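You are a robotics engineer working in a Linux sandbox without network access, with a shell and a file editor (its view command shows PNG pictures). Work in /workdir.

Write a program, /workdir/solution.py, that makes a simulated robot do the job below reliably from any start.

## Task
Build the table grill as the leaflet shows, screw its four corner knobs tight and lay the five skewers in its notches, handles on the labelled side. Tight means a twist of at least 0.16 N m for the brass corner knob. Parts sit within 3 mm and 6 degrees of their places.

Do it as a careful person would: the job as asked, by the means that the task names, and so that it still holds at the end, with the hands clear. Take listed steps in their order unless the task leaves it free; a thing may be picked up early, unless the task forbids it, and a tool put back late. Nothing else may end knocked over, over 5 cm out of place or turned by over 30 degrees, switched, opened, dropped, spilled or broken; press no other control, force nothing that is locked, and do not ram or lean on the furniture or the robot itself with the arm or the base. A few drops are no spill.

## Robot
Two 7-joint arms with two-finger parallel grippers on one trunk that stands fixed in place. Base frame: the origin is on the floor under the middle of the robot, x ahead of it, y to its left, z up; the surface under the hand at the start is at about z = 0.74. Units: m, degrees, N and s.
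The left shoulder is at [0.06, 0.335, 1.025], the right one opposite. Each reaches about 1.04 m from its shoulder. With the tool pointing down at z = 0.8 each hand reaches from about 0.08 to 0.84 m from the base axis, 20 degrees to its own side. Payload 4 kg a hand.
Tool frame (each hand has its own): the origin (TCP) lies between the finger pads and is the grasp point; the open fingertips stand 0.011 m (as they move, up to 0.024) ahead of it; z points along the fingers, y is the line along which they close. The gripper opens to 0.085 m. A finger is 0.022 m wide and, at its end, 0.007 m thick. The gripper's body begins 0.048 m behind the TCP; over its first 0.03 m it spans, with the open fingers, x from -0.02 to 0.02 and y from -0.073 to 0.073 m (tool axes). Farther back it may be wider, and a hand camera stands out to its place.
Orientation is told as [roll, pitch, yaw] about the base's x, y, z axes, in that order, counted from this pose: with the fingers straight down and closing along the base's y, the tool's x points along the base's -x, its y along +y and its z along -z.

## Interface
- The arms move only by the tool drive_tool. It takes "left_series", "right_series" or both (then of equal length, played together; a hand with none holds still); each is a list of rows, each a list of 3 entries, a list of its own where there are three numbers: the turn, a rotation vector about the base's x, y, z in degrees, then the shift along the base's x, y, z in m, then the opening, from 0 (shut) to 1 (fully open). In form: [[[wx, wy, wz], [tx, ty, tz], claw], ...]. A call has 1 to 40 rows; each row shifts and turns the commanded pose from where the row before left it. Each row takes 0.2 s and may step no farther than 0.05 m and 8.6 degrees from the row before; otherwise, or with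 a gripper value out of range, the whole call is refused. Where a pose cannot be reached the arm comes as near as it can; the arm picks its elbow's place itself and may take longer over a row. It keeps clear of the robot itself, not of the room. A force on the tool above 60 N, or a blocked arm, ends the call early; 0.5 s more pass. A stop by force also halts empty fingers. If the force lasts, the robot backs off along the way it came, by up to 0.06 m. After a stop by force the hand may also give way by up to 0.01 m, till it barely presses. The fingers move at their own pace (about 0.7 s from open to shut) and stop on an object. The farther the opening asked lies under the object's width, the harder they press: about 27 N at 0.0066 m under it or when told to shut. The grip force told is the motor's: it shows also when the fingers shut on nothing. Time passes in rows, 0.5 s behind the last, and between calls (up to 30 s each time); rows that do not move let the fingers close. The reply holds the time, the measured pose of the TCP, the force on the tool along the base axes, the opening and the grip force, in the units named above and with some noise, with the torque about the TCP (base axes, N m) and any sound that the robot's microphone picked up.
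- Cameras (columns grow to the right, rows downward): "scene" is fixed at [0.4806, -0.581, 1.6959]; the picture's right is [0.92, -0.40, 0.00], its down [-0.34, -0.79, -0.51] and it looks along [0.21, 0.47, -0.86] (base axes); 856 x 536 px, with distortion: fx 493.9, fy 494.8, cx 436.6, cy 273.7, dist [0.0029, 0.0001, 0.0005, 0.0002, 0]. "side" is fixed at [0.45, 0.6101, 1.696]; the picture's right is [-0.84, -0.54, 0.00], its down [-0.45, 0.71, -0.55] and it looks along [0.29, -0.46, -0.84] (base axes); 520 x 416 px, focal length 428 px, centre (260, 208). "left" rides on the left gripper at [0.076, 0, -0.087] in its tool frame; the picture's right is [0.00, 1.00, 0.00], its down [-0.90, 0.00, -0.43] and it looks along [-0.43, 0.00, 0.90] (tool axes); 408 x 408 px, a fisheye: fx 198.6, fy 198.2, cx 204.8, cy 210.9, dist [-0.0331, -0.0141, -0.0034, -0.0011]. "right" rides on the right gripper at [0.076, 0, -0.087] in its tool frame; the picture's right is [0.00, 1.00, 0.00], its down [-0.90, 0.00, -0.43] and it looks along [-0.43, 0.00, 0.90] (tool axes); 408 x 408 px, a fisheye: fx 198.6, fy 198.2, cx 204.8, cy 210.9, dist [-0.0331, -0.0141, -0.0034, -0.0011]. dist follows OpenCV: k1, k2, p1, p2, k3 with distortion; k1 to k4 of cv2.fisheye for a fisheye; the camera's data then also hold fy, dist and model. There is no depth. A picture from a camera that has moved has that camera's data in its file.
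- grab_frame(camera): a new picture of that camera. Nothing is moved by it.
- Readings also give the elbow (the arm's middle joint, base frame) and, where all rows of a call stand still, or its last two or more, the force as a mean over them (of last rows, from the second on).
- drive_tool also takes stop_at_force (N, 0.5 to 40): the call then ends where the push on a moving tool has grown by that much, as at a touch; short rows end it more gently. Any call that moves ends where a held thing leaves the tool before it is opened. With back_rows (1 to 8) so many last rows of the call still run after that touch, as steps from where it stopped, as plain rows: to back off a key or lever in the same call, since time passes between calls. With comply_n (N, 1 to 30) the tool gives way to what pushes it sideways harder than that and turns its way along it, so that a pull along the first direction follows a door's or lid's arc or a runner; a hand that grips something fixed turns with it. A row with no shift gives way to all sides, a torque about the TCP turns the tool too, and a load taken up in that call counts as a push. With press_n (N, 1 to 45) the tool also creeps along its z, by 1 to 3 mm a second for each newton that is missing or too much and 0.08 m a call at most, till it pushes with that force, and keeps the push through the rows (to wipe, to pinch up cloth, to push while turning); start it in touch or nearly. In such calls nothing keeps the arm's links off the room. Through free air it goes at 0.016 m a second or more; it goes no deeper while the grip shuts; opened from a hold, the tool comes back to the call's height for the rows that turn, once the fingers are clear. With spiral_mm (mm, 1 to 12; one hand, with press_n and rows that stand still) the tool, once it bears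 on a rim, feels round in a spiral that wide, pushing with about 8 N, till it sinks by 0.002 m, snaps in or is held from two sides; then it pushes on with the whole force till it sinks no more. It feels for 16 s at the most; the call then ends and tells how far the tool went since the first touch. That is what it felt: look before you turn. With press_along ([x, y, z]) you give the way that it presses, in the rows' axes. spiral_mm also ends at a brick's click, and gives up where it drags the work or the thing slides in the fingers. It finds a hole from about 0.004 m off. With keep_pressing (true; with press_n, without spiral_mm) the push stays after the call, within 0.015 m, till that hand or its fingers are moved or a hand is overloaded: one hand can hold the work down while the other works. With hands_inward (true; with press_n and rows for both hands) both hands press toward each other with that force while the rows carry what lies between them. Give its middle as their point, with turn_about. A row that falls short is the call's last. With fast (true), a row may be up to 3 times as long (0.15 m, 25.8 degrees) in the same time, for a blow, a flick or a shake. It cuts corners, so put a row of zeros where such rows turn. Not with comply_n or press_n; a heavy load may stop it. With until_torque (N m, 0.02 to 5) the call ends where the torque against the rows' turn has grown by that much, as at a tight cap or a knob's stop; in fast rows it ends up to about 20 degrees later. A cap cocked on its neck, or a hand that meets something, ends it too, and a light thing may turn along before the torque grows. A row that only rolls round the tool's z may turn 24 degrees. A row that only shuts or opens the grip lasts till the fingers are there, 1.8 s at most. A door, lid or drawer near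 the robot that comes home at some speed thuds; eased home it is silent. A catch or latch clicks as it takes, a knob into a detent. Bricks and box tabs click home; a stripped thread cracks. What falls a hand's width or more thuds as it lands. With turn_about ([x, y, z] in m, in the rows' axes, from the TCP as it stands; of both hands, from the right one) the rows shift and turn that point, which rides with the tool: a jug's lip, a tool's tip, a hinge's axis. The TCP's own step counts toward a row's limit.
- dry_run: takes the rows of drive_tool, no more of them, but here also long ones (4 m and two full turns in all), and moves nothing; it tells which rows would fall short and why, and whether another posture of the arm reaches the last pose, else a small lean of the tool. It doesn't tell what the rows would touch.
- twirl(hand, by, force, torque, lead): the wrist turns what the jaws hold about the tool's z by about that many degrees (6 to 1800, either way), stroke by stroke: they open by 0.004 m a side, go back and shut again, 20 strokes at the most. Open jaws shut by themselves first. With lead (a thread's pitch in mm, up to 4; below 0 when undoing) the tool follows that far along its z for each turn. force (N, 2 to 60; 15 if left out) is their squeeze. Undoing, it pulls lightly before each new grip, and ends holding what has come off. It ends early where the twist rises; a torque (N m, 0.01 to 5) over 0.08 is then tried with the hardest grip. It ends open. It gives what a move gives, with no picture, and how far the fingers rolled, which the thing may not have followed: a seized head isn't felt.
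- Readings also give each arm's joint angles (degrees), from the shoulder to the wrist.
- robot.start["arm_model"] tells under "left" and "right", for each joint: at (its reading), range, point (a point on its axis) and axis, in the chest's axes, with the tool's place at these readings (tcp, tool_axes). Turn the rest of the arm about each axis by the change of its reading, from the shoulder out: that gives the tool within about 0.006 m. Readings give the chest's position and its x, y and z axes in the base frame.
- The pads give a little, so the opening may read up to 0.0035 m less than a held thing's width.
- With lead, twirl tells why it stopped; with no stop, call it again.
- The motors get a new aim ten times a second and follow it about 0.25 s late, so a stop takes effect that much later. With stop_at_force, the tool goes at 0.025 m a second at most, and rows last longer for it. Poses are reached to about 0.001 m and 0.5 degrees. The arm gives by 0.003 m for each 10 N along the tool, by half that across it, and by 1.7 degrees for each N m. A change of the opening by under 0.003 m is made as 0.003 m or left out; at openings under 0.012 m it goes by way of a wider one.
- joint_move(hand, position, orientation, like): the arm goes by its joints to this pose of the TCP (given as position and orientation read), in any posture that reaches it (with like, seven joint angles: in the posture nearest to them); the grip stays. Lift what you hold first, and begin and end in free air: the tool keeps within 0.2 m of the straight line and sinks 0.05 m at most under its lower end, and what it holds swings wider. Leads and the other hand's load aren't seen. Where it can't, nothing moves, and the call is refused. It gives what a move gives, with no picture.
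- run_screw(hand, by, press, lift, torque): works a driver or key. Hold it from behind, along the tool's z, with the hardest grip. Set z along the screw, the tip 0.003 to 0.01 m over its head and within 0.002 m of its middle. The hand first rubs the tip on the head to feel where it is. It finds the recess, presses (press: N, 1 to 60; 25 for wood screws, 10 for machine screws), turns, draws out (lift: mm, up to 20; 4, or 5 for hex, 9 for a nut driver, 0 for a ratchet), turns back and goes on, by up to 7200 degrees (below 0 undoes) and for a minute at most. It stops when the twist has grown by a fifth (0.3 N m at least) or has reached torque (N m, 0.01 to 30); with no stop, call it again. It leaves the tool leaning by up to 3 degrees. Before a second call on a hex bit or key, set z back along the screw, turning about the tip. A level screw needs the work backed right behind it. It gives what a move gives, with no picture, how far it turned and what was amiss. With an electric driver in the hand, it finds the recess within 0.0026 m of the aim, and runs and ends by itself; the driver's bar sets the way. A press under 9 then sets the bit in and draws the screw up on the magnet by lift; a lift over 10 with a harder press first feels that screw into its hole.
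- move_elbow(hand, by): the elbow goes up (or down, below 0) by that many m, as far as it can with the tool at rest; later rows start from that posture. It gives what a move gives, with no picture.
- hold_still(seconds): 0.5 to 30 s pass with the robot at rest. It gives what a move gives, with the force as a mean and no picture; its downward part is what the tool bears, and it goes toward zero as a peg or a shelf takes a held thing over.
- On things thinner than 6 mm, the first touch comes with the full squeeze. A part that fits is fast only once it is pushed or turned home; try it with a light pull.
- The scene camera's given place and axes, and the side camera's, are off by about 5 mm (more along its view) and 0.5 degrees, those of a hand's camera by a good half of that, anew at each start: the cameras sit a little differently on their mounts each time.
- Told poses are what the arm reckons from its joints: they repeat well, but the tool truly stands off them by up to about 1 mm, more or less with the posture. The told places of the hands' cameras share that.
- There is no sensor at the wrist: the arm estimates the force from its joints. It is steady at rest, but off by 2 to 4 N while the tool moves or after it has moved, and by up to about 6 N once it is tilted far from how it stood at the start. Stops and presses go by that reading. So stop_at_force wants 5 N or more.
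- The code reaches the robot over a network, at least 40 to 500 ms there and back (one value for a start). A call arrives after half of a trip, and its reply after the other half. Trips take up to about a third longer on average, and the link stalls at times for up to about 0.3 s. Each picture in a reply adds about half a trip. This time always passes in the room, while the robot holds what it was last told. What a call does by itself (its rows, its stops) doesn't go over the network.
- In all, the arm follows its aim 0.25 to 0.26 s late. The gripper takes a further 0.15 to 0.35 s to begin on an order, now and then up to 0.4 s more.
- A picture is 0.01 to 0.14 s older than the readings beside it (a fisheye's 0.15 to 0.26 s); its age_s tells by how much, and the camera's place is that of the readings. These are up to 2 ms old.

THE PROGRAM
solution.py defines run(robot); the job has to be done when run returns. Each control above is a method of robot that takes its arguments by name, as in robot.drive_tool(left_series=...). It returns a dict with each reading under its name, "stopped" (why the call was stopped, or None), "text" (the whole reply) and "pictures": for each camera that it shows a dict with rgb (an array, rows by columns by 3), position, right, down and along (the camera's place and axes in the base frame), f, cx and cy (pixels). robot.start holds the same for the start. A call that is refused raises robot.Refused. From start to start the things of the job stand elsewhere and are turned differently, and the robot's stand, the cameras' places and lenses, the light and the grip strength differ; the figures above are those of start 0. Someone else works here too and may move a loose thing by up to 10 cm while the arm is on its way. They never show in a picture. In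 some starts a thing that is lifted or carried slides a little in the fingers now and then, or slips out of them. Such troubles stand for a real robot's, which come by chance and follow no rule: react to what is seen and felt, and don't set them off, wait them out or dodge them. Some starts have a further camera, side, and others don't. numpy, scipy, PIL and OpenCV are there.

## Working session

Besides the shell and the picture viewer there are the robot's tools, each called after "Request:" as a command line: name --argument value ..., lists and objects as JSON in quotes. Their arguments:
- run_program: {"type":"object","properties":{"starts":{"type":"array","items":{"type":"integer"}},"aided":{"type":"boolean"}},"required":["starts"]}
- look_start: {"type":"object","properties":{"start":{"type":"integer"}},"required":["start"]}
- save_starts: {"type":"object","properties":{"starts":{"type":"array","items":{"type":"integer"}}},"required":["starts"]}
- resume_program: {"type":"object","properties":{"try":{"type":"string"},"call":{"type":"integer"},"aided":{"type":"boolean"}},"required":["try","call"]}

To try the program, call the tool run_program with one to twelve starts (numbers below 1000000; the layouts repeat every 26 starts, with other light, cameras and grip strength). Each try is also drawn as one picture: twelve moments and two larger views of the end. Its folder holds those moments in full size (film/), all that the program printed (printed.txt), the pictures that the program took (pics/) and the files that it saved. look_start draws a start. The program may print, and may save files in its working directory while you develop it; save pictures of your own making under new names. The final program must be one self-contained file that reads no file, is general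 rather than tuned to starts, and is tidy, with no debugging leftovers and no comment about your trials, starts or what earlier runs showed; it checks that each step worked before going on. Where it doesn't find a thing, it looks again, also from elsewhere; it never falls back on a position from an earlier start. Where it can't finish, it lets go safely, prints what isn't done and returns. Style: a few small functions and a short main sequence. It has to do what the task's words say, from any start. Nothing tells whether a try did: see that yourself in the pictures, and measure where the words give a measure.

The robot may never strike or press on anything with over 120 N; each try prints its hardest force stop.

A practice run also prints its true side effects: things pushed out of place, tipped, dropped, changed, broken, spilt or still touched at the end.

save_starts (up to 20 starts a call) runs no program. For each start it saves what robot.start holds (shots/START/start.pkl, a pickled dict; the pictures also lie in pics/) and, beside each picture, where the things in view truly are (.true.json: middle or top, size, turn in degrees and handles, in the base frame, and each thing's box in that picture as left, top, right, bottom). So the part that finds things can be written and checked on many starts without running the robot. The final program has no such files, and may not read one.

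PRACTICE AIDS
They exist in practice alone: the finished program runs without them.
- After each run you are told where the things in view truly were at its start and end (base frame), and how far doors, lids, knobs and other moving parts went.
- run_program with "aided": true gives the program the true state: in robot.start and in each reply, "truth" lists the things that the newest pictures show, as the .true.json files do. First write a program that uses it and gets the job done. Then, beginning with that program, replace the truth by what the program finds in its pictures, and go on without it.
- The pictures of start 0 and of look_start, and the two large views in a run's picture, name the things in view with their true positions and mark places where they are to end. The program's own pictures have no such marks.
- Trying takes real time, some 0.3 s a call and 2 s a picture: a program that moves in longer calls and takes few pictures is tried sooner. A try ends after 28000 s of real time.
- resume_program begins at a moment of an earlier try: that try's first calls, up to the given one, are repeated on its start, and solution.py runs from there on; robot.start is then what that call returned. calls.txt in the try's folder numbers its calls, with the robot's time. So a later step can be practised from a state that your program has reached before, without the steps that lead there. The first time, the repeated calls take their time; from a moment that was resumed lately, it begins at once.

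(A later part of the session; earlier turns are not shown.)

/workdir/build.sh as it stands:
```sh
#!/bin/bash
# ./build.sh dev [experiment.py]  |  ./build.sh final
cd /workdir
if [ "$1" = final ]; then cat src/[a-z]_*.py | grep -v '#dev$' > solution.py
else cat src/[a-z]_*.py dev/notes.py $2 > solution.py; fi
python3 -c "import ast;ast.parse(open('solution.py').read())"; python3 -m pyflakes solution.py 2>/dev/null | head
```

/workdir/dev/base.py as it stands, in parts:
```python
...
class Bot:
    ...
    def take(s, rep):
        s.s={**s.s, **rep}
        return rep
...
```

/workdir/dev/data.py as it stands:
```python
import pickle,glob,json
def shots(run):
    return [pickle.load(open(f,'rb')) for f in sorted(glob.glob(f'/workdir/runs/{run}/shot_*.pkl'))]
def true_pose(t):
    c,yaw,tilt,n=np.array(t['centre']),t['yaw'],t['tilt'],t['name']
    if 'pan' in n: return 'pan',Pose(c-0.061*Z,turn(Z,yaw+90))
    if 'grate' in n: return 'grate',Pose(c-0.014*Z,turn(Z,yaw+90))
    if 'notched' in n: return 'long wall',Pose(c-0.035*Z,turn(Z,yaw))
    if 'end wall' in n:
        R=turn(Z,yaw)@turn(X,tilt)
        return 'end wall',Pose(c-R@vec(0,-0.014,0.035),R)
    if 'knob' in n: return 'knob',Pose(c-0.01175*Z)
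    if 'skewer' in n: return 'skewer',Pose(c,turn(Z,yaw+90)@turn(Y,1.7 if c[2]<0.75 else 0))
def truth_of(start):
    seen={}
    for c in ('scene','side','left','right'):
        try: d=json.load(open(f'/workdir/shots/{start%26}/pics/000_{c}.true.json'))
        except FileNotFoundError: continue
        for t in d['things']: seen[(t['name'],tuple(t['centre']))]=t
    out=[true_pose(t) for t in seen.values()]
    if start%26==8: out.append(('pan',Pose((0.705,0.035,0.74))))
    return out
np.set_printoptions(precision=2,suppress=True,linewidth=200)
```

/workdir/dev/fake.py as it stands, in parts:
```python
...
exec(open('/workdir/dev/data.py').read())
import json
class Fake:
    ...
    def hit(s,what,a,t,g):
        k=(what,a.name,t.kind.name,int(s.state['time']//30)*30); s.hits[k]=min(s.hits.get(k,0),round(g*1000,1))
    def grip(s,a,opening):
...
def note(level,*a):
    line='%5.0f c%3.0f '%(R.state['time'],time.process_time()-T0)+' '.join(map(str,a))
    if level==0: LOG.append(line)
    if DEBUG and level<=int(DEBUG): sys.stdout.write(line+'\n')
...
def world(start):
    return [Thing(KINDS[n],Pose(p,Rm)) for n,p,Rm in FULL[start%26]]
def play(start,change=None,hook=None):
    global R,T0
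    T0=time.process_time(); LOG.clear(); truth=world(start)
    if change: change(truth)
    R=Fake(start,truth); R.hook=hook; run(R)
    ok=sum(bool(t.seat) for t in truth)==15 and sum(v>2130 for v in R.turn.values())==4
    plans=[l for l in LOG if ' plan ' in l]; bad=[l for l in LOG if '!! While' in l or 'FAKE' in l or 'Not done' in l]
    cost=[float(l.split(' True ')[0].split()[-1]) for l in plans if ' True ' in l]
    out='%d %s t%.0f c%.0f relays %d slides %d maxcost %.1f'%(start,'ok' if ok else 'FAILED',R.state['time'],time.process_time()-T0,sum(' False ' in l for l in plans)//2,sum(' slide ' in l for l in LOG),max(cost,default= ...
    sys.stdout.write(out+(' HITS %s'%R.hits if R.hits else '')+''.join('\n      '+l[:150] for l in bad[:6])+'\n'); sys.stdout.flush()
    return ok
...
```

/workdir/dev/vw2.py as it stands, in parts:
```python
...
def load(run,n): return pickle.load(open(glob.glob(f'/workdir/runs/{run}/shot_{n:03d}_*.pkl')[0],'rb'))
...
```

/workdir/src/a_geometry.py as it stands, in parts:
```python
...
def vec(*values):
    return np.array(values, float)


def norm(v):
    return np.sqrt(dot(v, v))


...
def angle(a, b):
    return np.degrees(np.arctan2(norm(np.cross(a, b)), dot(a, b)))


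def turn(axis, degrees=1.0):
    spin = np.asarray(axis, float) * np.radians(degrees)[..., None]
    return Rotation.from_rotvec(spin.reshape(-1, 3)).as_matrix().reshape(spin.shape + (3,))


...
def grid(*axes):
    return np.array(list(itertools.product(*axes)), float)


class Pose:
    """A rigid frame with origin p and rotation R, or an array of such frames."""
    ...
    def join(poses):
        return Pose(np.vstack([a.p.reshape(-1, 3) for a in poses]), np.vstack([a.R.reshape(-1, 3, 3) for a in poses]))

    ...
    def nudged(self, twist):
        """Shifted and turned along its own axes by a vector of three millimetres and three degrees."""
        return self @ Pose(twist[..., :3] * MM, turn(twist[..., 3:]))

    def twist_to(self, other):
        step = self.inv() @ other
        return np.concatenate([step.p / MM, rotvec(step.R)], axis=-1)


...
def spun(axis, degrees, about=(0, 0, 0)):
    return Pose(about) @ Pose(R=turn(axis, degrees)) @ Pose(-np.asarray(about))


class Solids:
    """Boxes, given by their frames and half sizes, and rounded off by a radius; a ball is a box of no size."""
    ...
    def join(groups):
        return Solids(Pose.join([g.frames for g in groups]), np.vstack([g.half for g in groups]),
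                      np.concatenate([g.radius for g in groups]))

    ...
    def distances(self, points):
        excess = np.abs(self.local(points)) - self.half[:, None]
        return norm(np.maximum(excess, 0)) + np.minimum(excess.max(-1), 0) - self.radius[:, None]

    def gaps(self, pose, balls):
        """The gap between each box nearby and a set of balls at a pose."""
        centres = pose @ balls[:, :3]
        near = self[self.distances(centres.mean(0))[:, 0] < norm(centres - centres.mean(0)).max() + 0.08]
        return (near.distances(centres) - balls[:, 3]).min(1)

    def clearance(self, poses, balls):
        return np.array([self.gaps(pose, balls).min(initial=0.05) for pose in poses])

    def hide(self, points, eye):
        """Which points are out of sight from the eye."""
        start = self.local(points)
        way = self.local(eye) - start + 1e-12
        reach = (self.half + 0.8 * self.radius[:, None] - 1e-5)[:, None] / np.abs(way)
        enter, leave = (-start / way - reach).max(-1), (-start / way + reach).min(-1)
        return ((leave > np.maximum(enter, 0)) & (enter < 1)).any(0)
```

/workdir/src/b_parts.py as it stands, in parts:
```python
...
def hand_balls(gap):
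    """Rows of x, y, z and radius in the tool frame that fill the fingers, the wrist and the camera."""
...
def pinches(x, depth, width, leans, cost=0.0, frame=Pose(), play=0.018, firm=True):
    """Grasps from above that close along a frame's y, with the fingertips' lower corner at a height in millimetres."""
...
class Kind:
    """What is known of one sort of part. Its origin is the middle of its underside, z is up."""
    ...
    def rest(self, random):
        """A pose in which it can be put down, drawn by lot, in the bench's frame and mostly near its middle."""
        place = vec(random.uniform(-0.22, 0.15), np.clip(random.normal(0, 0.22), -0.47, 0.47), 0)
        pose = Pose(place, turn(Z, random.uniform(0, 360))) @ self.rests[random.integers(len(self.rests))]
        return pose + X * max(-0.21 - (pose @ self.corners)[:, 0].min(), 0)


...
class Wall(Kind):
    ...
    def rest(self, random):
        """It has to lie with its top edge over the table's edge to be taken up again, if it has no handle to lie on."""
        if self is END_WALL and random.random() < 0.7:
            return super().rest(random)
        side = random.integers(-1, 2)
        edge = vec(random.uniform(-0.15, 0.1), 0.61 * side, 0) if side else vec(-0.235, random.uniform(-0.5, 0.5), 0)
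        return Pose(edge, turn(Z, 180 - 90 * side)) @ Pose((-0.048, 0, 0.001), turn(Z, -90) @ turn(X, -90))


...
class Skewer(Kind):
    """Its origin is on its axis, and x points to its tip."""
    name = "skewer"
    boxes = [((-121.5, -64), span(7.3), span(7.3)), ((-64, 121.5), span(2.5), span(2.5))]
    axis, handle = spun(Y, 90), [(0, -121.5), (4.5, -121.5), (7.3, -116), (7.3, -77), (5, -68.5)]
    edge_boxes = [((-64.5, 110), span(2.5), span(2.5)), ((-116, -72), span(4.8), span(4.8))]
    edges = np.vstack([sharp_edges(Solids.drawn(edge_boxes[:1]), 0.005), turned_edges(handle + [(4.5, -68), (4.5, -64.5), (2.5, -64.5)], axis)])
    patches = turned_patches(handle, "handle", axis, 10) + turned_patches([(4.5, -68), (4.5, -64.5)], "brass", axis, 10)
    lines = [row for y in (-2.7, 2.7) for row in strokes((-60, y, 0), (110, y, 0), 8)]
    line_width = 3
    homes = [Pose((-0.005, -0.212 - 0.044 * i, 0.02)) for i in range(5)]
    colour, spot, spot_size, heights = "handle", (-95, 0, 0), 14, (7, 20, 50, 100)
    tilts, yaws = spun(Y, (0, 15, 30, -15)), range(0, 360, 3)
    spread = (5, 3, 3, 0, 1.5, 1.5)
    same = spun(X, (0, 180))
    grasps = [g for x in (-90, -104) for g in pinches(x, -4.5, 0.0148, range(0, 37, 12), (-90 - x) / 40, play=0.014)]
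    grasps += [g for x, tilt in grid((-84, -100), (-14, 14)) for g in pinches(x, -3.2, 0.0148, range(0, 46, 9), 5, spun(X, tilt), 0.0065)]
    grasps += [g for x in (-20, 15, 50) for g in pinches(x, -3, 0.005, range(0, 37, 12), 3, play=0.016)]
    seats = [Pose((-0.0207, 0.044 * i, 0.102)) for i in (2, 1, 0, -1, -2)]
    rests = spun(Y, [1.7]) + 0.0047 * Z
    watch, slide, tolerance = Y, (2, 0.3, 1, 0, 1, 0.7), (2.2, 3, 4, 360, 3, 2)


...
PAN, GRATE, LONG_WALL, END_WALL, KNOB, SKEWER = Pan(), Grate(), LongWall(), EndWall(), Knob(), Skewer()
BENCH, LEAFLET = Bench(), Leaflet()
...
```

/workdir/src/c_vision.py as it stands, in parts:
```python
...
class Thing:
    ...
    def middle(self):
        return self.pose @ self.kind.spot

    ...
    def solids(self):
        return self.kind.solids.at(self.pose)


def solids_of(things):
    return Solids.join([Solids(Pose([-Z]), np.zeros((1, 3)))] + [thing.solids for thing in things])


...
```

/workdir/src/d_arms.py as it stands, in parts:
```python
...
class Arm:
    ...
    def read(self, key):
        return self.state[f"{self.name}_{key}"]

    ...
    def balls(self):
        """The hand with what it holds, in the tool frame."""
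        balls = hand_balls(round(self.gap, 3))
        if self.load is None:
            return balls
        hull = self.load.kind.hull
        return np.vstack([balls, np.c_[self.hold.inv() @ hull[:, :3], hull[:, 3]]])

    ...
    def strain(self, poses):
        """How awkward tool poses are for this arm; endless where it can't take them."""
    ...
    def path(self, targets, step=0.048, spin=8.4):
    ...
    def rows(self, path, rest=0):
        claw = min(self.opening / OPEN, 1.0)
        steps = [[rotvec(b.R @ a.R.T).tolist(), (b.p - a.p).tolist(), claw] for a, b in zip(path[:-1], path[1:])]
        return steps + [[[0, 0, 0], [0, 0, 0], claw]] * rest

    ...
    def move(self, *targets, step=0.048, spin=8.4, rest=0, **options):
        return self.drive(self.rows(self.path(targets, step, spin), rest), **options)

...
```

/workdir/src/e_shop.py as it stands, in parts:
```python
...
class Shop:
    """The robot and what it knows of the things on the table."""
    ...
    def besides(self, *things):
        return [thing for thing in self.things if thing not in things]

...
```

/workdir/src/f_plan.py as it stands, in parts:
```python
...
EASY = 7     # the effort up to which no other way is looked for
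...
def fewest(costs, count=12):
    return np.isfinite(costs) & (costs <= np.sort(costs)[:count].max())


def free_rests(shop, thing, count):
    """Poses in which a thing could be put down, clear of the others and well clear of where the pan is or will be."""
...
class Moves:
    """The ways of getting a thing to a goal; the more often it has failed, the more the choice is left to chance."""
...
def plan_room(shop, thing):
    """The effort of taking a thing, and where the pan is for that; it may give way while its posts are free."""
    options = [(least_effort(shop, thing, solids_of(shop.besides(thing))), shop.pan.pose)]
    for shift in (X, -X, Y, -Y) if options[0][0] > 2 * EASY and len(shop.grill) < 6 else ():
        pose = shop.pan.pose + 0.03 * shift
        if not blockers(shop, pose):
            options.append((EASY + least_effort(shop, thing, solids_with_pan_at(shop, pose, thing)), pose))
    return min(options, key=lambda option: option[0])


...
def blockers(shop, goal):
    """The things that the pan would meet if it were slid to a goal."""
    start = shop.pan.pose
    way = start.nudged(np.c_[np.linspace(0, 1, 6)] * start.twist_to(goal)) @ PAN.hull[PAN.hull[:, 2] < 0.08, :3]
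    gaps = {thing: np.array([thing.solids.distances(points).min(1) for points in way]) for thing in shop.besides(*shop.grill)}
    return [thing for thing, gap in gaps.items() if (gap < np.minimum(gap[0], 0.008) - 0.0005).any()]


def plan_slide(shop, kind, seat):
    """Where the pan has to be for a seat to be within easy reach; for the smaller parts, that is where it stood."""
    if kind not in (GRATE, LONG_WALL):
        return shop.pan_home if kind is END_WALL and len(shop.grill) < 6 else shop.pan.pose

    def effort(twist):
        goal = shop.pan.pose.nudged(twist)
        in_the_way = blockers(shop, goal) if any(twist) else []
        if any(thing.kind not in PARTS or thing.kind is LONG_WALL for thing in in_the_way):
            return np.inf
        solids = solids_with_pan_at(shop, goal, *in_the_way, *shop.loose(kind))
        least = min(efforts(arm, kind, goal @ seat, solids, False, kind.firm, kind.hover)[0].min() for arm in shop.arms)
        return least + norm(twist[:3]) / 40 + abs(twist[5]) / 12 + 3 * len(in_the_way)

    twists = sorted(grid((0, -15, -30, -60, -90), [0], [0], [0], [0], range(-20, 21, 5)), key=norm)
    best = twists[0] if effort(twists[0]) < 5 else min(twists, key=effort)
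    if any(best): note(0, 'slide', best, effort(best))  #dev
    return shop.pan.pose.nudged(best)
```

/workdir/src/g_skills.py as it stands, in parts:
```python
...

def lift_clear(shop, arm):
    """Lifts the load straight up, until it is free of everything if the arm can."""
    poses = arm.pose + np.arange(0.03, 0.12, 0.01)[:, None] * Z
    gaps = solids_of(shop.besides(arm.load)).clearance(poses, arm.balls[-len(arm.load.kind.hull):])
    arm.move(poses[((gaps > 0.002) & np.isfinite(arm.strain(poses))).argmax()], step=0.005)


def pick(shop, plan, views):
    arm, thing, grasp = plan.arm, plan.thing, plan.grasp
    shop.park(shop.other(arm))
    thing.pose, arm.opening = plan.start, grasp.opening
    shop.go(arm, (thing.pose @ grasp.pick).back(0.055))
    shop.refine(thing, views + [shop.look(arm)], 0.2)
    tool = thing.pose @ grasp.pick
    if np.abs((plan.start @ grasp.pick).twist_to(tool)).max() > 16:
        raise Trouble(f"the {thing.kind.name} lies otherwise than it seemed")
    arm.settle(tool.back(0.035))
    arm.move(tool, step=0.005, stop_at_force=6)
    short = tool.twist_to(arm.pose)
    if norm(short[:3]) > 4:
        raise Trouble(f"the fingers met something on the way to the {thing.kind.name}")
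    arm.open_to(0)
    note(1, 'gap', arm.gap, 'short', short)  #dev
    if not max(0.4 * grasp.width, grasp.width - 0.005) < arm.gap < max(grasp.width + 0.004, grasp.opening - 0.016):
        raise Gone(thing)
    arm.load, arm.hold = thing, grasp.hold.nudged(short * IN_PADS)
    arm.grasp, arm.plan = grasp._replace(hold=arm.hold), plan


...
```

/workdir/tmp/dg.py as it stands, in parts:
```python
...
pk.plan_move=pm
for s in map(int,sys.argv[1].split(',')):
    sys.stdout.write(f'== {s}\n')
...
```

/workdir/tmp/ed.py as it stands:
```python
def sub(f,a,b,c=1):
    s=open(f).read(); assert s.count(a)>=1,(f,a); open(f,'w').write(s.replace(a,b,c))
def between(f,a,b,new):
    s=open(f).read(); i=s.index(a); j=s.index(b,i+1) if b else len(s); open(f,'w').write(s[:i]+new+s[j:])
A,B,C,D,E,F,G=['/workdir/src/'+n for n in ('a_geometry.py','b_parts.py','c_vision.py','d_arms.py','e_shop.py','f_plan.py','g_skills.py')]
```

```bash
cd /workdir && (D=2 timeout 560 python3 dev/fake.py 24,20,25 > tmp/f0.txt 2>&1 &  D=2 timeout 560 python3 dev/fake.py 17,19,18,23 > tmp/f6.txt 2>&1; wait); cat tmp/f0.txt tmp/f6.txt | grep -E "plan|shut|slide|!!|ok|FAIL" | grep -v "True .* lean .* slant 0 \$XX" | cut -c1-130 | awk '{k=$0; sub(/^ *[0-9]+ c *[0-9]+/,"",k); if(!(k in seen)||$0~/ok|FAIL/){print; seen[k]=1}} /ok|FAIL/{delete seen}' | grep -v -E "plan (knob|skewer|grate|long wall) (left|right) [0-5]\.[0-9] True" | head -120
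```

```text
   68 c  1 shut in? end wall 0.1
   68 c  1 shut in? end wall inf
  100 c  4 !! While fitting grate 1: no way to move the end wall.
  100 c  5 plan end wall right 7.7 False [647. -37. 759.] lean 15 slant 58 [ 934. -491.  741.]
  111 c  7 shut in? skewer 0.3
  111 c  7 shut in? skewer 1.1
  111 c 11 plan grate left 4.6 False [648. 372. 746.] lean 0 slant 0 [691. 440. 740.]
  121 c 14 plan grate left 4.6 False [648. 372. 746.] lean 10 slant 0 [646. 455. 740.]
  180 c 17 plan grate left 4.4 False [837. 346. 746.] lean 20 slant 0 [763. 455. 740.]
  188 c 19 plan grate left 4.3 False [837. 346. 746.] lean 20 slant 0 [795. 455. 740.]
  246 c 21 slide [-15.   0.   0.   0.   0.  15.] 4.929872470160202
  426 c 25 plan end wall right 2.6 True [544.  40. 759.] lean 15 slant 58 
  487 c 27 !! While fitting end wall 2: no way to move the end wall.
  491 c 29 !! Not done: fitting end wall 2, fitting knob 1, tightening knob 1, fitting knob 2, tightening knob 2, fitting knob 3, 
24 FAILED t491 c29 relays 2 slides 1 maxcost 5.3
        100 c  4 !! While fitting grate 1: no way to move the end wall.
        487 c 27 !! While fitting end wall 2: no way to move the end wall.
   69 c  1 shut in? end wall 0.2
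   69 c  1 shut in? end wall 0.6
   69 c  1 shut in? knob 0.9
   69 c  1 shut in? knob 0.5
   69 c  1 shut in? skewer inf
  271 c 10 plan end wall right 2.0 True [505.  20. 759.] lean 15 slant 43 
  331 c 12 plan end wall right 3.2 True [ 578. -169.  760.] lean 30 slant 51 
  445 c 16 stroke False 0.0240 [0.0, 0.0, 0.0] [0.0, 0.0, 0.0] 
  452 c 16 stroke False 0.0240 [0.0, 0.0, 0.0] [0.0, 0.0, 0.0] 
  459 c 16 stroke False 0.0240 [0.0, 0.0, 0.0] [0.0, 0.0, 0.0] 
  466 c 16 stroke False 0.0240 [0.0, 0.0, 0.0] [0.0, 0.0, 0.0] 
  473 c 16 stroke False 0.0240 [0.0, 0.0, 0.0] [0.0, 0.0, 0.0] 
  479 c 17 stroke False 0.0240 [0.0, 0.0, 0.0] [0.0, 0.0, 0.0] 
  486 c 17 stroke False 0.0240 [0.0, 0.0, 0.0] [0.0, 0.0, 0.0] 
  493 c 17 stroke False 0.0240 [0.0, 0.0, 0.0] [0.0, 0.0, 0.0] 
  500 c 17 stroke False 0.0240 [0.0, 0.0, 0.0] [0.0, 0.0, 0.0] 
  507 c 17 stroke False 0.0240 [0.0, 0.0, 0.0] [0.0, 0.0, 0.0] 
  513 c 17 stroke False 0.0240 [0.0, 0.0, 0.0] [0.0, 0.0, 0.0] 
  520 c 17 stroke False 0.0240 [0.0, 0.0, 0.0] [0.0, 0.0, 0.0] 
  527 c 17 stroke False 0.0240 [0.0, 0.0, 0.0] [0.0, 0.0, 0.0] 
  534 c 17 stroke False 0.0240 [0.0, 0.0, 0.0] [0.0, 0.0, 0.0] 
  541 c 17 stroke False 0.0240 [0.0, 0.0, 0.0] [0.0, 0.0, 0.0] 
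  547 c 17 stroke False 0.0240 [0.0, 0.0, 0.0] [0.0, 0.0, 0.0] 
  554 c 17 stroke False 0.0240 [0.0, 0.0, 0.0] [0.0, 0.0, 0.0] 
  561 c 17 stroke False 0.0240 [0.0, 0.0, 0.0] [0.0, 0.0, 0.0] 
  568 c 17 stroke False 0.0240 [0.0, 0.0, 0.0] [0.0, 0.0, 0.0] 
  575 c 17 stroke False 0.0240 [0.0, 0.0, 0.0] [0.0, 0.0, 0.0] 
  583 c 17 stroke False 0.0240 [0.0, 0.0, 0.0] [0.0, 0.0, 0.0] 
  591 c 17 stroke False 0.0240 [0.0, 0.0, 0.0] [0.0, 0.0, 0.0] 
  599 c 17 stroke False 0.0240 [0.0, 0.0, 0.0] [0.0, 0.0, 0.0] 
  606 c 17 stroke True 0.0240 [0.0, 0.0, 0.0] [0.0, 0.0, 0.0] 
  613 c 17 shut in? skewer inf
  672 c 19 stroke False 0.0240 [0.0, 0.0, 0.0] [0.0, 0.0, 0.0] 
  679 c 19 stroke False 0.0240 [0.0, 0.0, 0.0] [0.0, 0.0, 0.0] 
  685 c 19 stroke False 0.0240 [0.0, 0.0, 0.0] [0.0, 0.0, 0.0] 
  692 c 19 stroke False 0.0240 [0.0, 0.0, 0.0] [0.0, 0.0, 0.0] 
  699 c 19 stroke False 0.0240 [0.0, 0.0, 0.0] [0.0, 0.0, 0.0] 
  706 c 19 stroke False 0.0240 [0.0, 0.0, 0.0] [0.0, 0.0, 0.0] 
  713 c 19 stroke False 0.0240 [0.0, 0.0, 0.0] [0.0, 0.0, 0.0] 
  719 c 19 stroke False 0.0240 [0.0, 0.0, 0.0] [0.0, 0.0, 0.0] 
  726 c 19 stroke False 0.0240 [0.0, 0.0, 0.0] [0.0, 0.0, 0.0] 
  733 c 19 stroke False 0.0240 [0.0, 0.0, 0.0] [0.0, 0.0, 0.0] 
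  740 c 19 stroke False 0.0240 [0.0, 0.0, 0.0] [0.0, 0.0, 0.0] 
  747 c 19 stroke False 0.0240 [0.0, 0.0, 0.0] [0.0, 0.0, 0.0] 
  753 c 19 stroke False 0.0240 [0.0, 0.0, 0.0] [0.0, 0.0, 0.0] 
  760 c 20 stroke False 0.0240 [0.0, 0.0, 0.0] [0.0, 0.0, 0.0] 
  767 c 20 stroke False 0.0240 [0.0, 0.0, 0.0] [0.0, 0.0, 0.0] 
  774 c 20 stroke False 0.0240 [0.0, 0.0, 0.0] [0.0, 0.0, 0.0] 
  781 c 20 stroke False 0.0240 [0.0, 0.0, 0.0] [0.0, 0.0, 0.0] 
  787 c 20 stroke False 0.0240 [0.0, 0.0, 0.0] [0.0, 0.0, 0.0] 
  794 c 20 stroke False 0.0240 [0.0, 0.0, 0.0] [0.0, 0.0, 0.0] 
  801 c 20 stroke False 0.0240 [0.0, 0.0, 0.0] [0.0, 0.0, 0.0] 
  809 c 20 stroke False 0.0240 [0.0, 0.0, 0.0] [0.0, 0.0, 0.0] 
  817 c 20 stroke False 0.0240 [0.0, 0.0, 0.0] [0.0, 0.0, 0.0] 
  826 c 20 stroke False 0.0240 [0.0, 0.0, 0.0] [0.0, 0.0, 0.0] 
  832 c 20 stroke True 0.0240 [0.0, 0.0, 0.0] [0.0, 0.0, 0.0] 
  839 c 20 shut in? skewer inf
  893 c 22 stroke False 0.0240 [0.0, 0.0, 0.0] [0.0, 0.0, 0.0] 
  900 c 22 stroke False 0.0240 [0.0, 0.0, 0.0] [0.0, 0.0, 0.0] 
  908 c 22 stroke False 0.0240 [0.0, 0.0, 0.0] [0.0, 0.0, 0.0] 
  915 c 22 stroke False 0.0240 [0.0, 0.0, 0.0] [0.0, 0.0, 0.0] 
  923 c 22 stroke False 0.0240 [0.0, 0.0, 0.0] [0.0, 0.0, 0.0] 
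  930 c 22 stroke False 0.0240 [0.0, 0.0, 0.0] [0.0, 0.0, 0.0] 
  937 c 22 stroke False 0.0240 [0.0, 0.0, 0.0] [0.0, 0.0, 0.0] 
  945 c 22 stroke False 0.0240 [0.0, 0.0, 0.0] [0.0, 0.0, 0.0] 
  952 c 22 stroke False 0.0240 [0.0, 0.0, 0.0] [0.0, 0.0, 0.0] 
  960 c 22 stroke False 0.0240 [0.0, 0.0, 0.0] [0.0, 0.0, 0.0] 
  967 c 22 stroke False 0.0240 [0.0, 0.0, 0.0] [0.0, 0.0, 0.0] 
  974 c 22 stroke False 0.0240 [0.0, 0.0, 0.0] [0.0, 0.0, 0.0] 
  982 c 22 stroke False 0.0240 [0.0, 0.0, 0.0] [0.0, 0.0, 0.0] 
  989 c 22 stroke False 0.0240 [0.0, 0.0, 0.0] [0.0, 0.0, 0.0] 
  997 c 22 stroke False 0.0240 [0.0, 0.0, 0.0] [0.0, 0.0, 0.0] 
 1006 c 22 stroke False 0.0240 [0.0, 0.0, 0.0] [0.0, 0.0, 0.0] 
 1015 c 22 stroke False 0.0240 [0.0, 0.0, 0.0] [0.0, 0.0, 0.0] 
 1023 c 22 stroke True 0.0240 [0.0, 0.0, 0.0] [0.0, 0.0, 0.0] 
 1030 c 23 shut in? skewer inf
 1087 c 24 stroke False 0.0240 [0.0, 0.0, 0.0] [0.0, 0.0, 0.0] 
 1094 c 24 stroke False 0.0240 [0.0, 0.0, 0.0] [0.0, 0.0, 0.0] 
 1102 c 24 stroke False 0.0240 [0.0, 0.0, 0.0] [0.0, 0.0, 0.0] 
 1109 c 24 stroke False 0.0240 [0.0, 0.0, 0.0] [0.0, 0.0, 0.0] 
 1117 c 24 stroke False 0.0240 [0.0, 0.0, 0.0] [0.0, 0.0, 0.0] 
 1124 c 24 stroke False 0.0240 [0.0, 0.0, 0.0] [0.0, 0.0, 0.0] 
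 1131 c 24 stroke False 0.0240 [0.0, 0.0, 0.0] [0.0, 0.0, 0.0] 
 1139 c 24 stroke False 0.0240 [0.0, 0.0, 0.0] [0.0, 0.0, 0.0] 
 1146 c 24 stroke False 0.0240 [0.0, 0.0, 0.0] [0.0, 0.0, 0.0] 
 1154 c 24 stroke False 0.0240 [0.0, 0.0, 0.0] [0.0, 0.0, 0.0] 
 1161 c 24 stroke False 0.0240 [0.0, 0.0, 0.0] [0.0, 0.0, 0.0] 
 1168 c 24 stroke False 0.0240 [0.0, 0.0, 0.0] [0.0, 0.0, 0.0] 
 1176 c 24 stroke False 0.0240 [0.0, 0.0, 0.0] [0.0, 0.0, 0.0] 
 1183 c 24 stroke False 0.0240 [0.0, 0.0, 0.0] [0.0, 0.0, 0.0] 
 1191 c 24 stroke False 0.0240 [0.0, 0.0, 0.0] [0.0, 0.0, 0.0] 
 1200 c 25 stroke False 0.0240 [0.0, 0.0, 0.0] [0.0, 0.0, 0.0] 
 1209 c 25 stroke False 0.0240 [0.0, 0.0, 0.0] [0.0, 0.0, 0.0] 
 1217 c 25 stroke True 0.0240 [0.0, 0.0, 0.0] [0.0, 0.0, 0.0] 
 1352 c 32 plan skewer right 6.1 False [ 866. -496.  748.] lean 24 slant 0 [ 538. -485.  745.]
 1361 c 34 plan skewer right 6.1 False [ 866. -496.  748.] lean 24 slant 0 [ 536. -267.  745.]
 1432 c 37 !! While fitting skewer 5: no way to move the skewer.
 1435 c 38 !! Not done: fitting skewer 5, the last look.
20 FAILED t1435 c38 relays 1 slides 0 maxcost 5.8
       1432 c 37 !! While fitting skewer 5: no way to move the skewer.
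   70 c  1 shut in? end wall inf
   70 c  2 !! While fitting grate 1: no way to move the end wall.
   70 c  3 plan end wall left 7.0 False [558. 201. 765.] lean 15 slant 58 [566. -92. 741.]
```

```bash
cd /workdir && cat > tmp/dg2.py <<'EOF'
import sys; sys.path.insert(0,'/workdir/dev')
import fake; from fake import *
import pk
class Stop(Exception): pass
def br(self,best):
    shop,kind=self.shop,self.thing.kind
    rests=free_rests(shop,self.thing,160); sys.stdout.write(f'{len(rests)} rests; tilts {collections.Counter(round(float(angle(r.z,Z))) for r in rests)}\n')
    for arm in shop.arms:
        ok=fewest(self.take[arm][0],24); sys.stdout.write(f'{arm.name} {[(round(float(angle(g.pick.z,g.hold.z))),round(float(angle(g.hold.z,-Z)))) for g,o in zip(kind.grasps,ok) if o]}\n')
        n=0;best_g=[]
        for r in rests:
            tools=r@kind.holds; c=np.where(ok,arm.strain(tools),np.inf)
            for g in np.flatnonzero(np.isfinite(c)): best_g.append(self.solids.gaps(tools[g],hand_balls(0.014)).min())
        sys.stdout.write(f'{len(best_g)} {np.sort(best_g)[::-1][:10]*1000}\n')
    raise Stop()
pk.Moves.by_rest=br
try: play(25)
except Stop: pass
EOF
python3 tmp/dg2.py; sed -i 's/^for s in map/for s in map/' tmp/dg.py; python3 tmp/dg.py 20 | cut -c1-250
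```

```text
160 rests; tilts Counter({90: 159, 69: 1})
left [(60, 0), (60, 0), (58, 15), (58, 15), (58, 15), (58, 15), (51, 30), (51, 30), (60, 0), (60, 0), (58, 15), (58, 15), (58, 15), (58, 15), (60, 0), (60, 0), (58, 15), (58, 15), (51, 30), (51, 30), (0, 90), (0, 90), (0, 90), (0, 90)]
4 [ -7.86  -9.23 -11.47 -11.93]
right [(51, 30), (41, 45), (51, 30), (41, 45), (51, 30), (41, 45), (0, 90), (0, 90), (0, 90), (0, 90), (0, 90), (0, 90), (0, 90), (0, 90)]
0 []
== 20
THING skewer [804.   8. 748.] x [ 2.59 -9.66 -0.3 ] z [ 0.08 -0.29 10.  ] aside False pan [705. -15. 740.] leaflet [array([890., -15., 743.])]
  True left minreach 0.641 finite 22 [('-18.8', 'long wall3', '1.9', '16'), ('-18.8', 'long wall3', '1.7', '16'), ('-20.9', 'long wall3', '0.4', '21'), ('-20.9', 'long wall3', '0.2', '21')]
  True right minreach 0.732 finite 0 []
  False left minreach 0.482 finite 48 [('19.2', 'knob14', '0.6', '24'), ('19.0', 'skewer9', '0.0', '47'), ('19.0', 'skewer9', '0.0', '47'), ('19.0', 'skewer9', '0.0', '38')]
  False right minreach 0.344 finite 48 [('22.1', 'knob16', '0.0', '12'), ('22.1', 'end wall4', '0.3', '0'), ('19.2', 'knob14', '0.2', '24'), ('19.0', 'skewer9', '1.3', '47')]
```

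```bash
cd /workdir && cat > tmp/dg3.py <<'EOF'
import sys; sys.path.insert(0,'/workdir/dev')
import fake; from fake import *
r=np.random.default_rng(0)
print=lambda *a: sys.stdout.write(' '.join(map(str,a))+'\n')
print([round(float(angle(END_WALL.rest(r).z,Z))) for _ in range(20)])
W=world(20); rob=Fake(20,W); shop=Shop(rob); shop.things=W; shop.pan=W[0]; shop.bench=[t for t in W if t.kind is BENCH][0]; shop.pan_home=shop.pan_goal=shop.pan.pose
for _ in range(6):
    pose=shop.bench.pose@END_WALL.rest(r); print(pose.p*1000,[(t.kind.name,round(t.solids.gaps(pose,END_WALL.hull).min(initial=1)*1000)) for t in W if t.solids.gaps(pose,END_WALL.hull).min(initial=1)<0.06])
thing=[t for t in W if t.kind is SKEWER and abs(t.middle[0]-0.804)<0.003][0]; k=SKEWER
for arm in shop.arms:
    tools=(thing.pose@k.same)[:,None]@k.picks
    c=np.maximum(arm.strain(tools),arm.strain(tools+0.03*Z)); rows=[]
    for i,g in np.argwhere(np.isfinite(c)):
        gs={t.kind.name+str(j):t.solids.gaps(tools[i,g],hand_balls(k.grasps[g].opening)).min(initial=1) for j,t in enumerate(shop.besides(thing))}
        w=min(gs,key=gs.get); rows.append((round(float(gs[w])*1000,1),w,round(float(c[i,g]),1),round(float(angle(tools[i,g].z,-Z))),int(k.grasps[g].hold.p[0]*1000)))
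    print(arm.name,sorted(rows)[::-1][:12])
print([(t.kind.name,(t.middle*1000).round()) for t in W])
EOF
python3 tmp/dg3.py
```

```text
[59, 90, 90, 90, 90, 59, 69, 69, 69, 90, 69, 59, 59, 90, 69, 59, 69, 59, 59, 69]
[ 744.43 -577.    741.  ] [('bench', -2)]
[ 654.04 -199.41  740.64] [('pan', -6), ('end wall', 0), ('bench', -4)]
[788.01 547.   741.  ] [('bench', -2)]
[ 765.28 -129.38  749.84] [('pan', -4), ('skewer', 16), ('bench', -4)]
[818.49 -59.62 740.64] [('pan', -2), ('skewer', -2), ('bench', -4), ('leaflet', 12)]
[ 777.48 -577.    741.  ] [('bench', -2)]
left [(-4.4, 'pan0', 1.7, 16, -102), (-5.1, 'pan0', 0.4, 21, -89), (-5.9, 'pan0', 0.2, 21, -105), (-6.2, 'pan0', 0.3, 29, -92), (-7.9, 'pan0', 1.9, 16, -102), (-8.5, 'pan0', 0.4, 29, -108), (-10.5, 'pan0', 0.7, 37, -94), (-10.6, 'pan0', 1.1, 37, -110), (-11.2, 'pan0', 0.5, 21, -89), (-14.5, 'pan0', 0.5, 29, -108), (-14.8, 'pan0', 1.4, 34, -100), (-15.6, 'pan0', 0.7, 37, -110)]
right []
[('pan', array([705., -15., 770.])), ('long wall', array([670., 195., 778.])), ('end wall', array([505.,  20., 759.])), ('grate', array([616., 380., 746.])), ('long wall', array([670., 247., 778.])), ('end wall', array([ 578., -169.,  760.])), ('grate', array([814., 398., 746.])), ('skewer', array([ 866., -496.,  748.])), ('skewer', array([804.,   8., 748.])), ('skewer', array([ 605., -315.,  760.])), ('skewer', array([ 605., -359.,  760.])), ('skewer', array([ 605., -403.,  760.])), ('knob', array([616., 150., 752.])), ('knob', array([ 516., -165.,  752.])), ('knob', array([598.,   8., 752.])), ('knob', array([ 542., -486.,  752.])), ('bench', array([705., -15., 740.])), ('leaflet', array([890., -15., 743.]))]
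```

```bash
cd /workdir && cat > tmp/dg3.py <<'EOF'
import sys; sys.path.insert(0,'/workdir/dev')
import fake; from fake import *
r=np.random.default_rng(0)
print=lambda *a: sys.stdout.write(' '.join(map(str,a))+'\n')
W=world(25); rob=Fake(25,W); shop=Shop(rob); shop.things=W; shop.pan=W[0]; shop.bench=[t for t in W if t.kind is BENCH][0]; shop.pan_home=shop.pan_goal=shop.pan.pose
C=collections.Counter()
thing=[t for t in W if t.kind is END_WALL][0]
clutter = Solids.join([solids_of(shop.besides(shop.bench, thing)), shop.bench.solids[1:]])
for _ in range(600):
    pose=shop.bench.pose@Kind.rest(END_WALL,r)
    g={t.kind.name:(t.solids if t.kind is not BENCH else t.solids[1:]).gaps(pose,END_WALL.hull).min(initial=1)-(0.06 if t.kind is PAN else 0.015) for t in W}
    w=min(g,key=g.get); C[w if g[w]<0 else 'free']+=1; C['c']+=clutter.gaps(pose,END_WALL.hull).min(initial=1)>0.015
print(C)
print(collections.Counter(round(float(angle(p.z,Z))) for p in free_rests(shop,thing,100)))
EOF
python3 tmp/dg3.py
```

```text
Counter({'pan': 380, 'bench': 129, 'free': 24, 'grate': 19, 'long wall': 17, 'leaflet': 17, 'knob': 11, 'c': np.int64(3), 'skewer': 3})
Counter({90: 99, 59: 1})
```

```bash
cd /workdir && cat > tmp/e31.py <<'EOF'
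from ed import *
sub(B,'''        """A pose in which it can be put down, drawn by lot, in the bench's frame and mostly near its middle."""
        place = vec(random.uniform(-0.22, 0.15), np.clip(random.normal(0, 0.22), -0.47, 0.47), 0)
        pose = Pose(place, turn(Z, random.uniform(0, 360))) @ self.rests[random.integers(len(self.rests))]
        return pose + X * max(-0.21 - (pose @ self.corners)[:, 0].min(), 0)
''','''        """A pose in which it can be put down, drawn by lot, in the bench's frame."""
        place = vec(random.uniform(-0.22, 0.15), random.uniform(-0.55, 0.55) * random.choice((0.5, 1)), 0)
        pose = Pose(place, turn(Z, random.uniform(0, 360))) @ self.rests[random.integers(len(self.rests))]
        overhang = (pose @ self.corners).clip((-0.215, -0.59, -1), (1, 0.59, 1)) - pose @ self.corners
        return pose + (overhang.max(0) + overhang.min(0))
''')
sub(B,'random.random() < 0.7:','random.random() < 0.97:')
sub(B,'grid((-84, -100), (-14, 14)) for g in pinches(x, -3.2, 0.0148, range(0, 46, 9), 5, spun(X, tilt), 0.0065)]',
      'grid((-84, -100), (-14, -7, 7, 14))\n               for g in pinches(x, -3.2, 0.0148, range(0, 46, 9), 3 + abs(tilt) / 7, spun(X, tilt), 0.0065)]')
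sub(F,'''    for shift in (X, -X, Y, -Y) if options[0][0] > 2 * EASY and len(shop.grill) < 6 else ():
        pose = shop.pan.pose + 0.03 * shift
''','''    for size, way in itertools.product((0.015, 0.03), (X, -X, Y, -Y)) if options[0][0] > 2 * EASY and len(shop.grill) < 6 else ():
        pose = shop.pan.pose + size * way
''')
EOF
cd tmp && python3 e31.py && cd .. && python3 tmp/dg3.py;  (timeout 560 python3 dev/fake.py 24,20,25,15 > tmp/f0.txt 2>&1 &  timeout 560 python3 dev/fake.py 19,16,6,7 > tmp/f6.txt 2>&1; wait); cat tmp/f0.txt tmp/f6.txt | cut -c1-200
```

```text
Counter({'pan': 326, 'bench': 128, 'free': 65, 'long wall': 28, 'grate': 26, 'c': np.int64(19), 'leaflet': 12, 'skewer': 7, 'knob': 7, 'end wall': 1})
Counter({69: 40, 90: 39, 59: 21})
24 ok t1836 c47 relays 4 slides 1 maxcost 3.4
       1704 c 39 !! While fitting skewer 4: no clear way for the left arm.
       1707 c 41 !! While fitting skewer 4: no clear way for the left arm.
20 ok t1603 c46 relays 2 slides 0 maxcost 3.2
25 ok t1566 c49 relays 1 slides 0 maxcost 6.0
15 ok t1770 c60 relays 5 slides 0 maxcost 7.1
19 ok t1500 c32 relays 0 slides 0 maxcost 12.0
       1416 c 27 !! While fitting skewer 5: no clear way for the right arm.
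16 ok t1591 c36 relays 2 slides 0 maxcost 6.9
6 ok t1506 c41 relays 1 slides 0 maxcost 5.7
7 ok t1685 c47 relays 1 slides 1 maxcost 3.4
```

```bash
cd /workdir && python3 - <<'EOF'
s=open('dev/fake.py').read()
s=s.replace("s.hits[k]=min(s.hits.get(k,0),round(g*1000,1))","s.hits[k]=min(s.hits.get(k,0),round(float(g)*1000,1)); note(1,'HIT',k,'%.1f'%(g*1000),(a.pose.p*1000).round(),(t.middle*1000).round(),[f.name for f in traceback.extract_stack() if f.filename[-11:-9] in('g_',) or 'g_skills' in f.filename][-3:])")
s=s.replace("import json","import json,traceback")
open('dev/fake.py','w').write(s)
EOF
(D=1 timeout 560 python3 dev/fake.py 17,18 > tmp/f0.txt 2>&1 &  D=1 timeout 560 python3 dev/fake.py 23,19 > tmp/f6.txt 2>&1; wait); cat tmp/f0.txt tmp/f6.txt | grep -E "plan|HIT|!!|ok" | grep -B1 -E "HIT|!!|ok" | cut -c1-200 | head -50
```

```text
  414 c 19 plan knob left 1.0 True [514. 112. 752.] lean 16 slant 0 
  465 c 20 stroke False 0.0240 [0.0, 0.0, 0.0] [0.0, 0.0, 0.0] 
  472 c 20 stroke False 0.0240 [0.0, 0.0, 0.0] [0.0, 0.0, 0.0] 
  480 c 20 stroke False 0.0240 [0.0, 0.0, 0.0] [0.0, 0.0, 0.0] 
  488 c 20 stroke False 0.0240 [0.0, 0.0, 0.0] [0.0, 0.0, 0.0] 
  495 c 20 stroke False 0.0240 [0.0, 0.0, 0.0] [0.0, 0.0, 0.0] 
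  503 c 20 stroke False 0.0240 [0.0, 0.0, 0.0] [0.0, 0.0, 0.0] 
  510 c 20 stroke False 0.0240 [0.0, 0.0, 0.0] [0.0, 0.0, 0.0] 
  518 c 20 stroke False 0.0240 [0.0, 0.0, 0.0] [0.0, 0.0, 0.0] 
  526 c 20 stroke False 0.0240 [0.0, 0.0, 0.0] [0.0, 0.0, 0.0] 
  533 c 20 stroke False 0.0240 [0.0, 0.0, 0.0] [0.0, 0.0, 0.0] 
  541 c 20 stroke False 0.0240 [0.0, 0.0, 0.0] [0.0, 0.0, 0.0] 
  548 c 20 stroke False 0.0240 [0.0, 0.0, 0.0] [0.0, 0.0, 0.0] 
  556 c 20 stroke False 0.0240 [0.0, 0.0, 0.0] [0.0, 0.0, 0.0] 
  564 c 20 stroke False 0.0240 [0.0, 0.0, 0.0] [0.0, 0.0, 0.0] 
  571 c 21 stroke False 0.0240 [0.0, 0.0, 0.0] [0.0, 0.0, 0.0] 
  581 c 21 stroke False 0.0240 [0.0, 0.0, 0.0] [0.0, 0.0, 0.0] 
  590 c 21 stroke False 0.0240 [0.0, 0.0, 0.0] [0.0, 0.0, 0.0] 
  597 c 21 stroke True 0.0240 [0.0, 0.0, 0.0] [0.0, 0.0, 0.0] 
--
  615 c 22 plan knob right 1.4 True [706. -27. 752.] lean 24 slant 0 
  624 c 22 HIT ('hand', 'right', 'end wall', 600) -3.3 [705. -34. 802.] [705.   5. 815.] ['install', 'carry', 'lift_clear']
  664 c 23 stroke False 0.0240 [0.0, 0.0, 0.0] [0.0, 0.0, 0.0] 
  671 c 23 stroke False 0.0240 [0.0, 0.0, 0.0] [0.0, 0.0, 0.0] 
  677 c 23 stroke False 0.0240 [0.0, 0.0, 0.0] [0.0, 0.0, 0.0] 
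  683 c 23 stroke False 0.0240 [0.0, 0.0, 0.0] [0.0, 0.0, 0.0] 
  689 c 23 stroke False 0.0240 [0.0, 0.0, 0.0] [0.0, 0.0, 0.0] 
  695 c 23 stroke False 0.0240 [0.0, 0.0, 0.0] [0.0, 0.0, 0.0] 
  702 c 23 stroke False 0.0240 [0.0, 0.0, 0.0] [0.0, 0.0, 0.0] 
  708 c 23 stroke False 0.0240 [0.0, 0.0, 0.0] [0.0, 0.0, 0.0] 
  714 c 23 stroke False 0.0240 [0.0, 0.0, 0.0] [0.0, 0.0, 0.0] 
  720 c 23 stroke False 0.0240 [0.0, 0.0, 0.0] [0.0, 0.0, 0.0] 
  726 c 23 stroke False 0.0240 [0.0, 0.0, 0.0] [0.0, 0.0, 0.0] 
  733 c 23 stroke False 0.0240 [0.0, 0.0, 0.0] [0.0, 0.0, 0.0] 
  739 c 23 stroke False 0.0240 [0.0, 0.0, 0.0] [0.0, 0.0, 0.0] 
  745 c 23 stroke False 0.0240 [0.0, 0.0, 0.0] [0.0, 0.0, 0.0] 
  751 c 23 stroke False 0.0240 [0.0, 0.0, 0.0] [0.0, 0.0, 0.0] 
  757 c 23 stroke False 0.0240 [0.0, 0.0, 0.0] [0.0, 0.0, 0.0] 
  764 c 24 stroke False 0.0240 [0.0, 0.0, 0.0] [0.0, 0.0, 0.0] 
  770 c 24 stroke False 0.0240 [0.0, 0.0, 0.0] [0.0, 0.0, 0.0] 
  776 c 24 stroke False 0.0240 [0.0, 0.0, 0.0] [0.0, 0.0, 0.0] 
  782 c 24 stroke False 0.0240 [0.0, 0.0, 0.0] [0.0, 0.0, 0.0] 
  788 c 24 stroke False 0.0240 [0.0, 0.0, 0.0] [0.0, 0.0, 0.0] 
  795 c 24 stroke False 0.0240 [0.0, 0.0, 0.0] [0.0, 0.0, 0.0] 
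  801 c 24 stroke False 0.0240 [0.0, 0.0, 0.0] [0.0, 0.0, 0.0] 
  807 c 24 stroke False 0.0240 [0.0, 0.0, 0.0] [0.0, 0.0, 0.0] 
  813 c 24 stroke False 0.0240 [0.0, 0.0, 0.0] [0.0, 0.0, 0.0] 
  819 c 24 stroke False 0.0240 [0.0, 0.0, 0.0] [0.0, 0.0, 0.0] 
  826 c 24 stroke False 0.0240 [0.0, 0.0, 0.0] [0.0, 0.0, 0.0] 
  832 c 24 stroke False 0.0240 [0.0, 0.0, 0.0] [0.0, 0.0, 0.0] 
```

```bash
cd /workdir && cat tmp/f0.txt tmp/f6.txt | grep -E "plan|HIT|!!" | grep -B1 -E "HIT|!!" | cut -c1-200 | head -30
```

```text
  615 c 22 plan knob right 1.4 True [706. -27. 752.] lean 24 slant 0 
  624 c 22 HIT ('hand', 'right', 'end wall', 600) -3.3 [705. -34. 802.] [705.   5. 815.] ['install', 'carry', 'lift_clear']
--
 1466 c 35 plan skewer right 0.3 True [ 605. -253.  760.] lean 0 slant 0 
 1536 c 43 !! The grill is built, its knobs are tight and the skewers lie in it.
17 ok t1536 c43 relays 1 slides 0 maxcost 6.0 HITS {('hand', 'right', 'end wall', 600): -3.3}
--
  280 c 12 plan end wall right 1.2 True [ 551. -164.  763.] lean 15 slant 43 
  288 c 12 HIT ('end wall', 'right', 'knob', 270) -10.8 [ 578. -172.  792.] [ 596. -136.  752.] ['install', 'carry', 'pick']
  289 c 12 HIT ('end wall', 'right', 'knob', 270) -13.2 [ 578. -172.  797.] [ 596. -136.  752.] ['install', 'carry', 'lift_clear']
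  290 c 12 HIT ('end wall', 'right', 'knob', 270) -6.2 [ 578. -172.  806.] [ 596. -136.  752.] ['install', 'carry', 'lift_clear']
--
 1445 c 36 plan skewer left 1.2 True [ 542. -194.  748.] lean 12 slant 0 
 1507 c 42 !! The grill is built, its knobs are tight and the skewers lie in it.
18 ok t1507 c42 relays 1 slides 0 maxcost 5.8 HITS {('end wall', 'right', 'knob', 270): -13.2}
--
 1410 c 34 plan skewer left 12.6 False [ 750. -128.  748.] lean 36 slant 0 [657. 499. 745.]
 1421 c 35 !! While fitting skewer 5: no clear way for the left arm.
 1424 c 37 !! While fitting skewer 5: no clear way for the left arm.
 1424 c 37 HIT ('skewer', 'left', 'end wall', 1410) -4.7 [ 594. -125.  840.] [705. -95. 815.] ['run', 'recover', 'lift_clear']
 1425 c 37 HIT ('skewer', 'left', 'end wall', 1410) -4.8 [ 594. -125.  858.] [705. -95. 815.] ['run', 'recover', 'lift_clear']
--
 1443 c 38 plan skewer left 2.1 True [729. 424. 748.] lean 0 slant 0 
 1506 c 44 !! The grill is built, its knobs are tight and the skewers lie in it.
23 ok t1506 c44 relays 1 slides 0 maxcost 5.3 HITS {('skewer', 'left', 'end wall', 1410): -4.8}
       1421 c 35 !! While fitting skewer 5: no clear way for the left arm.
       1424 c 37 !! While fitting skewer 5: no clear way for the left arm.
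--
 1404 c 31 plan skewer right 12.0 True [ 841. -184.  748.] lean 14 slant 0 
 1416 c 32 !! While fitting skewer 5: no clear way for the right arm.
```

```bash
cd /workdir && cat > tmp/e32.py <<'EOF'
from ed import *
sub(A,'''    def hide(self, points, eye):''','''    def bar(self, poses, balls, margin):
        """Whether balls that move through these poses get nearer to a box than a margin, and than they began."""
        gaps = np.array([(self.distances(pose @ balls[:, :3]) - balls[:, 3]).min(1) for pose in poses])
        return (gaps < np.minimum(gaps[0], margin) - 0.0005).any()

    def hide(self, points, eye):''')
between(F,'''    way = start.nudged(np.c_[np''','def plan_slide','''    way, low = start.nudged(np.c_[np.linspace(0, 1, 6)] * start.twist_to(goal)), PAN.hull[PAN.hull[:, 2] < 0.08]
    return [thing for thing in shop.besides(*shop.grill) if thing.solids.bar(way, low, 0.006)]


''')
between(G,'def lift_clear','def pick','''def lift_clear(shop, arm):
    """Lifts the load until it is free, and draws it out sideways from under whatever overhangs it."""
    solids, heights = solids_of(shop.besides(arm.load)), np.arange(0.004, 0.12, 0.004)[:, None] * Z
    poses = arm.pose + heights
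    free = (solids.clearance(poses, arm.balls[-len(arm.load.kind.hull):]) > 0.001) & np.isfinite(arm.strain(poses))
    low = poses[free.argmax()]
    for out in low + np.vstack([0 * X] + [size * turn(Z, range(0, 360, 30)) @ X for size in (0.015, 0.03, 0.06, 0.1, 0.15)]):
        way = Pose.join([Pose(np.linspace(low.p, out.p, 10), low.R), out + heights[::2]])
        if np.isfinite(arm.strain(way[:14])).all() and not solids.bar(way, arm.balls, 0.002):
            break
    else:
        out = low
    if norm(out.p - low.p) > 0: note(0, 'drawn out', (out.p - low.p) * 1000)  #dev
    arm.move(low, out, out + Z * max(0.03 + arm.pose.p[2] - low.p[2], 0.004), step=0.005)


''')
EOF
cd tmp && python3 e32.py && cd .. && sed -i "s/if '!! While' in l or 'FAKE' in l/if '!! While' in l or 'drawn' in l or 'FAKE' in l/" dev/fake.py && (timeout 560 python3 dev/fake.py 17,23,24,1,3 > tmp/f0.txt 2>&1 &  timeout 560 python3 dev/fake.py 10,18,20,9,13 > tmp/f6.txt 2>&1; wait); cat tmp/f0.txt tmp/f6.txt | cut -c1-200
```

```text
17 ok t1540 c52 relays 1 slides 0 maxcost 6.0
        625 c 27 drawn out [ -7.5  -12.99   0.  ]
23 ok t1510 c59 relays 1 slides 0 maxcost 5.3
       1422 c 46 drawn out [-12.99  -7.5    0.  ]
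       1425 c 48 !! While fitting skewer 5: no clear way for the left arm.
       1428 c 50 !! While fitting skewer 5: no clear way for the left arm.
24 ok t1847 c69 relays 4 slides 1 maxcost 3.4
       1712 c 57 drawn out [-12.99  -7.5    0.  ]
       1715 c 58 !! While fitting skewer 4: no clear way for the left arm.
       1717 c 60 !! While fitting skewer 4: no clear way for the left arm.
1 ok t1477 c46 relays 0 slides 0 maxcost 5.8
3 ok t1542 c47 relays 1 slides 0 maxcost 5.9
10 ok t1757 c60 relays 3 slides 1 maxcost 2.4
        523 c 29 drawn out [ -7.5  -12.99   0.  ]
18 ok t1511 c61 relays 1 slides 0 maxcost 5.8 HITS {('end wall', 'right', 'knob', 270): -13.3}
20 ok t1607 c62 relays 2 slides 0 maxcost 3.2
        121 c  8 drawn out [-15.   0.   0.]
9 ok t1574 c55 relays 1 slides 0 maxcost 5.4
13 ok t1501 c45 relays 1 slides 0 maxcost 5.4
```

```bash
cd /workdir && python3 - <<'EOF'
import sys; sys.path.insert(0,'tmp')
from ed import *
sub(G,"> 0.001) & np.isfinite(arm.strain(poses))","> 0.002) & np.isfinite(arm.strain(poses))")
sub(G,"arm.balls, 0.002):","arm.balls, 0.006):")
EOF
(timeout 560 python3 dev/fake.py 23,17 > tmp/f0.txt 2>&1 &  timeout 560 python3 dev/fake.py 24,2 > tmp/f6.txt 2>&1; wait); cat tmp/f0.txt tmp/f6.txt | cut -c1-200; ./build.sh dev
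```

```text
23 ok t1507 c55 relays 1 slides 0 maxcost 5.3
       1422 c 44 drawn out [ -7.5  -12.99   0.  ]
17 ok t1544 c49 relays 1 slides 0 maxcost 6.0
        625 c 27 drawn out [-100.    0.    0.]
24 ok t1817 c67 relays 4 slides 1 maxcost 3.4
       1712 c 57 drawn out [ -7.5  -12.99   0.  ]
2 ok t1540 c54 relays 2 slides 0 maxcost 3.7
```

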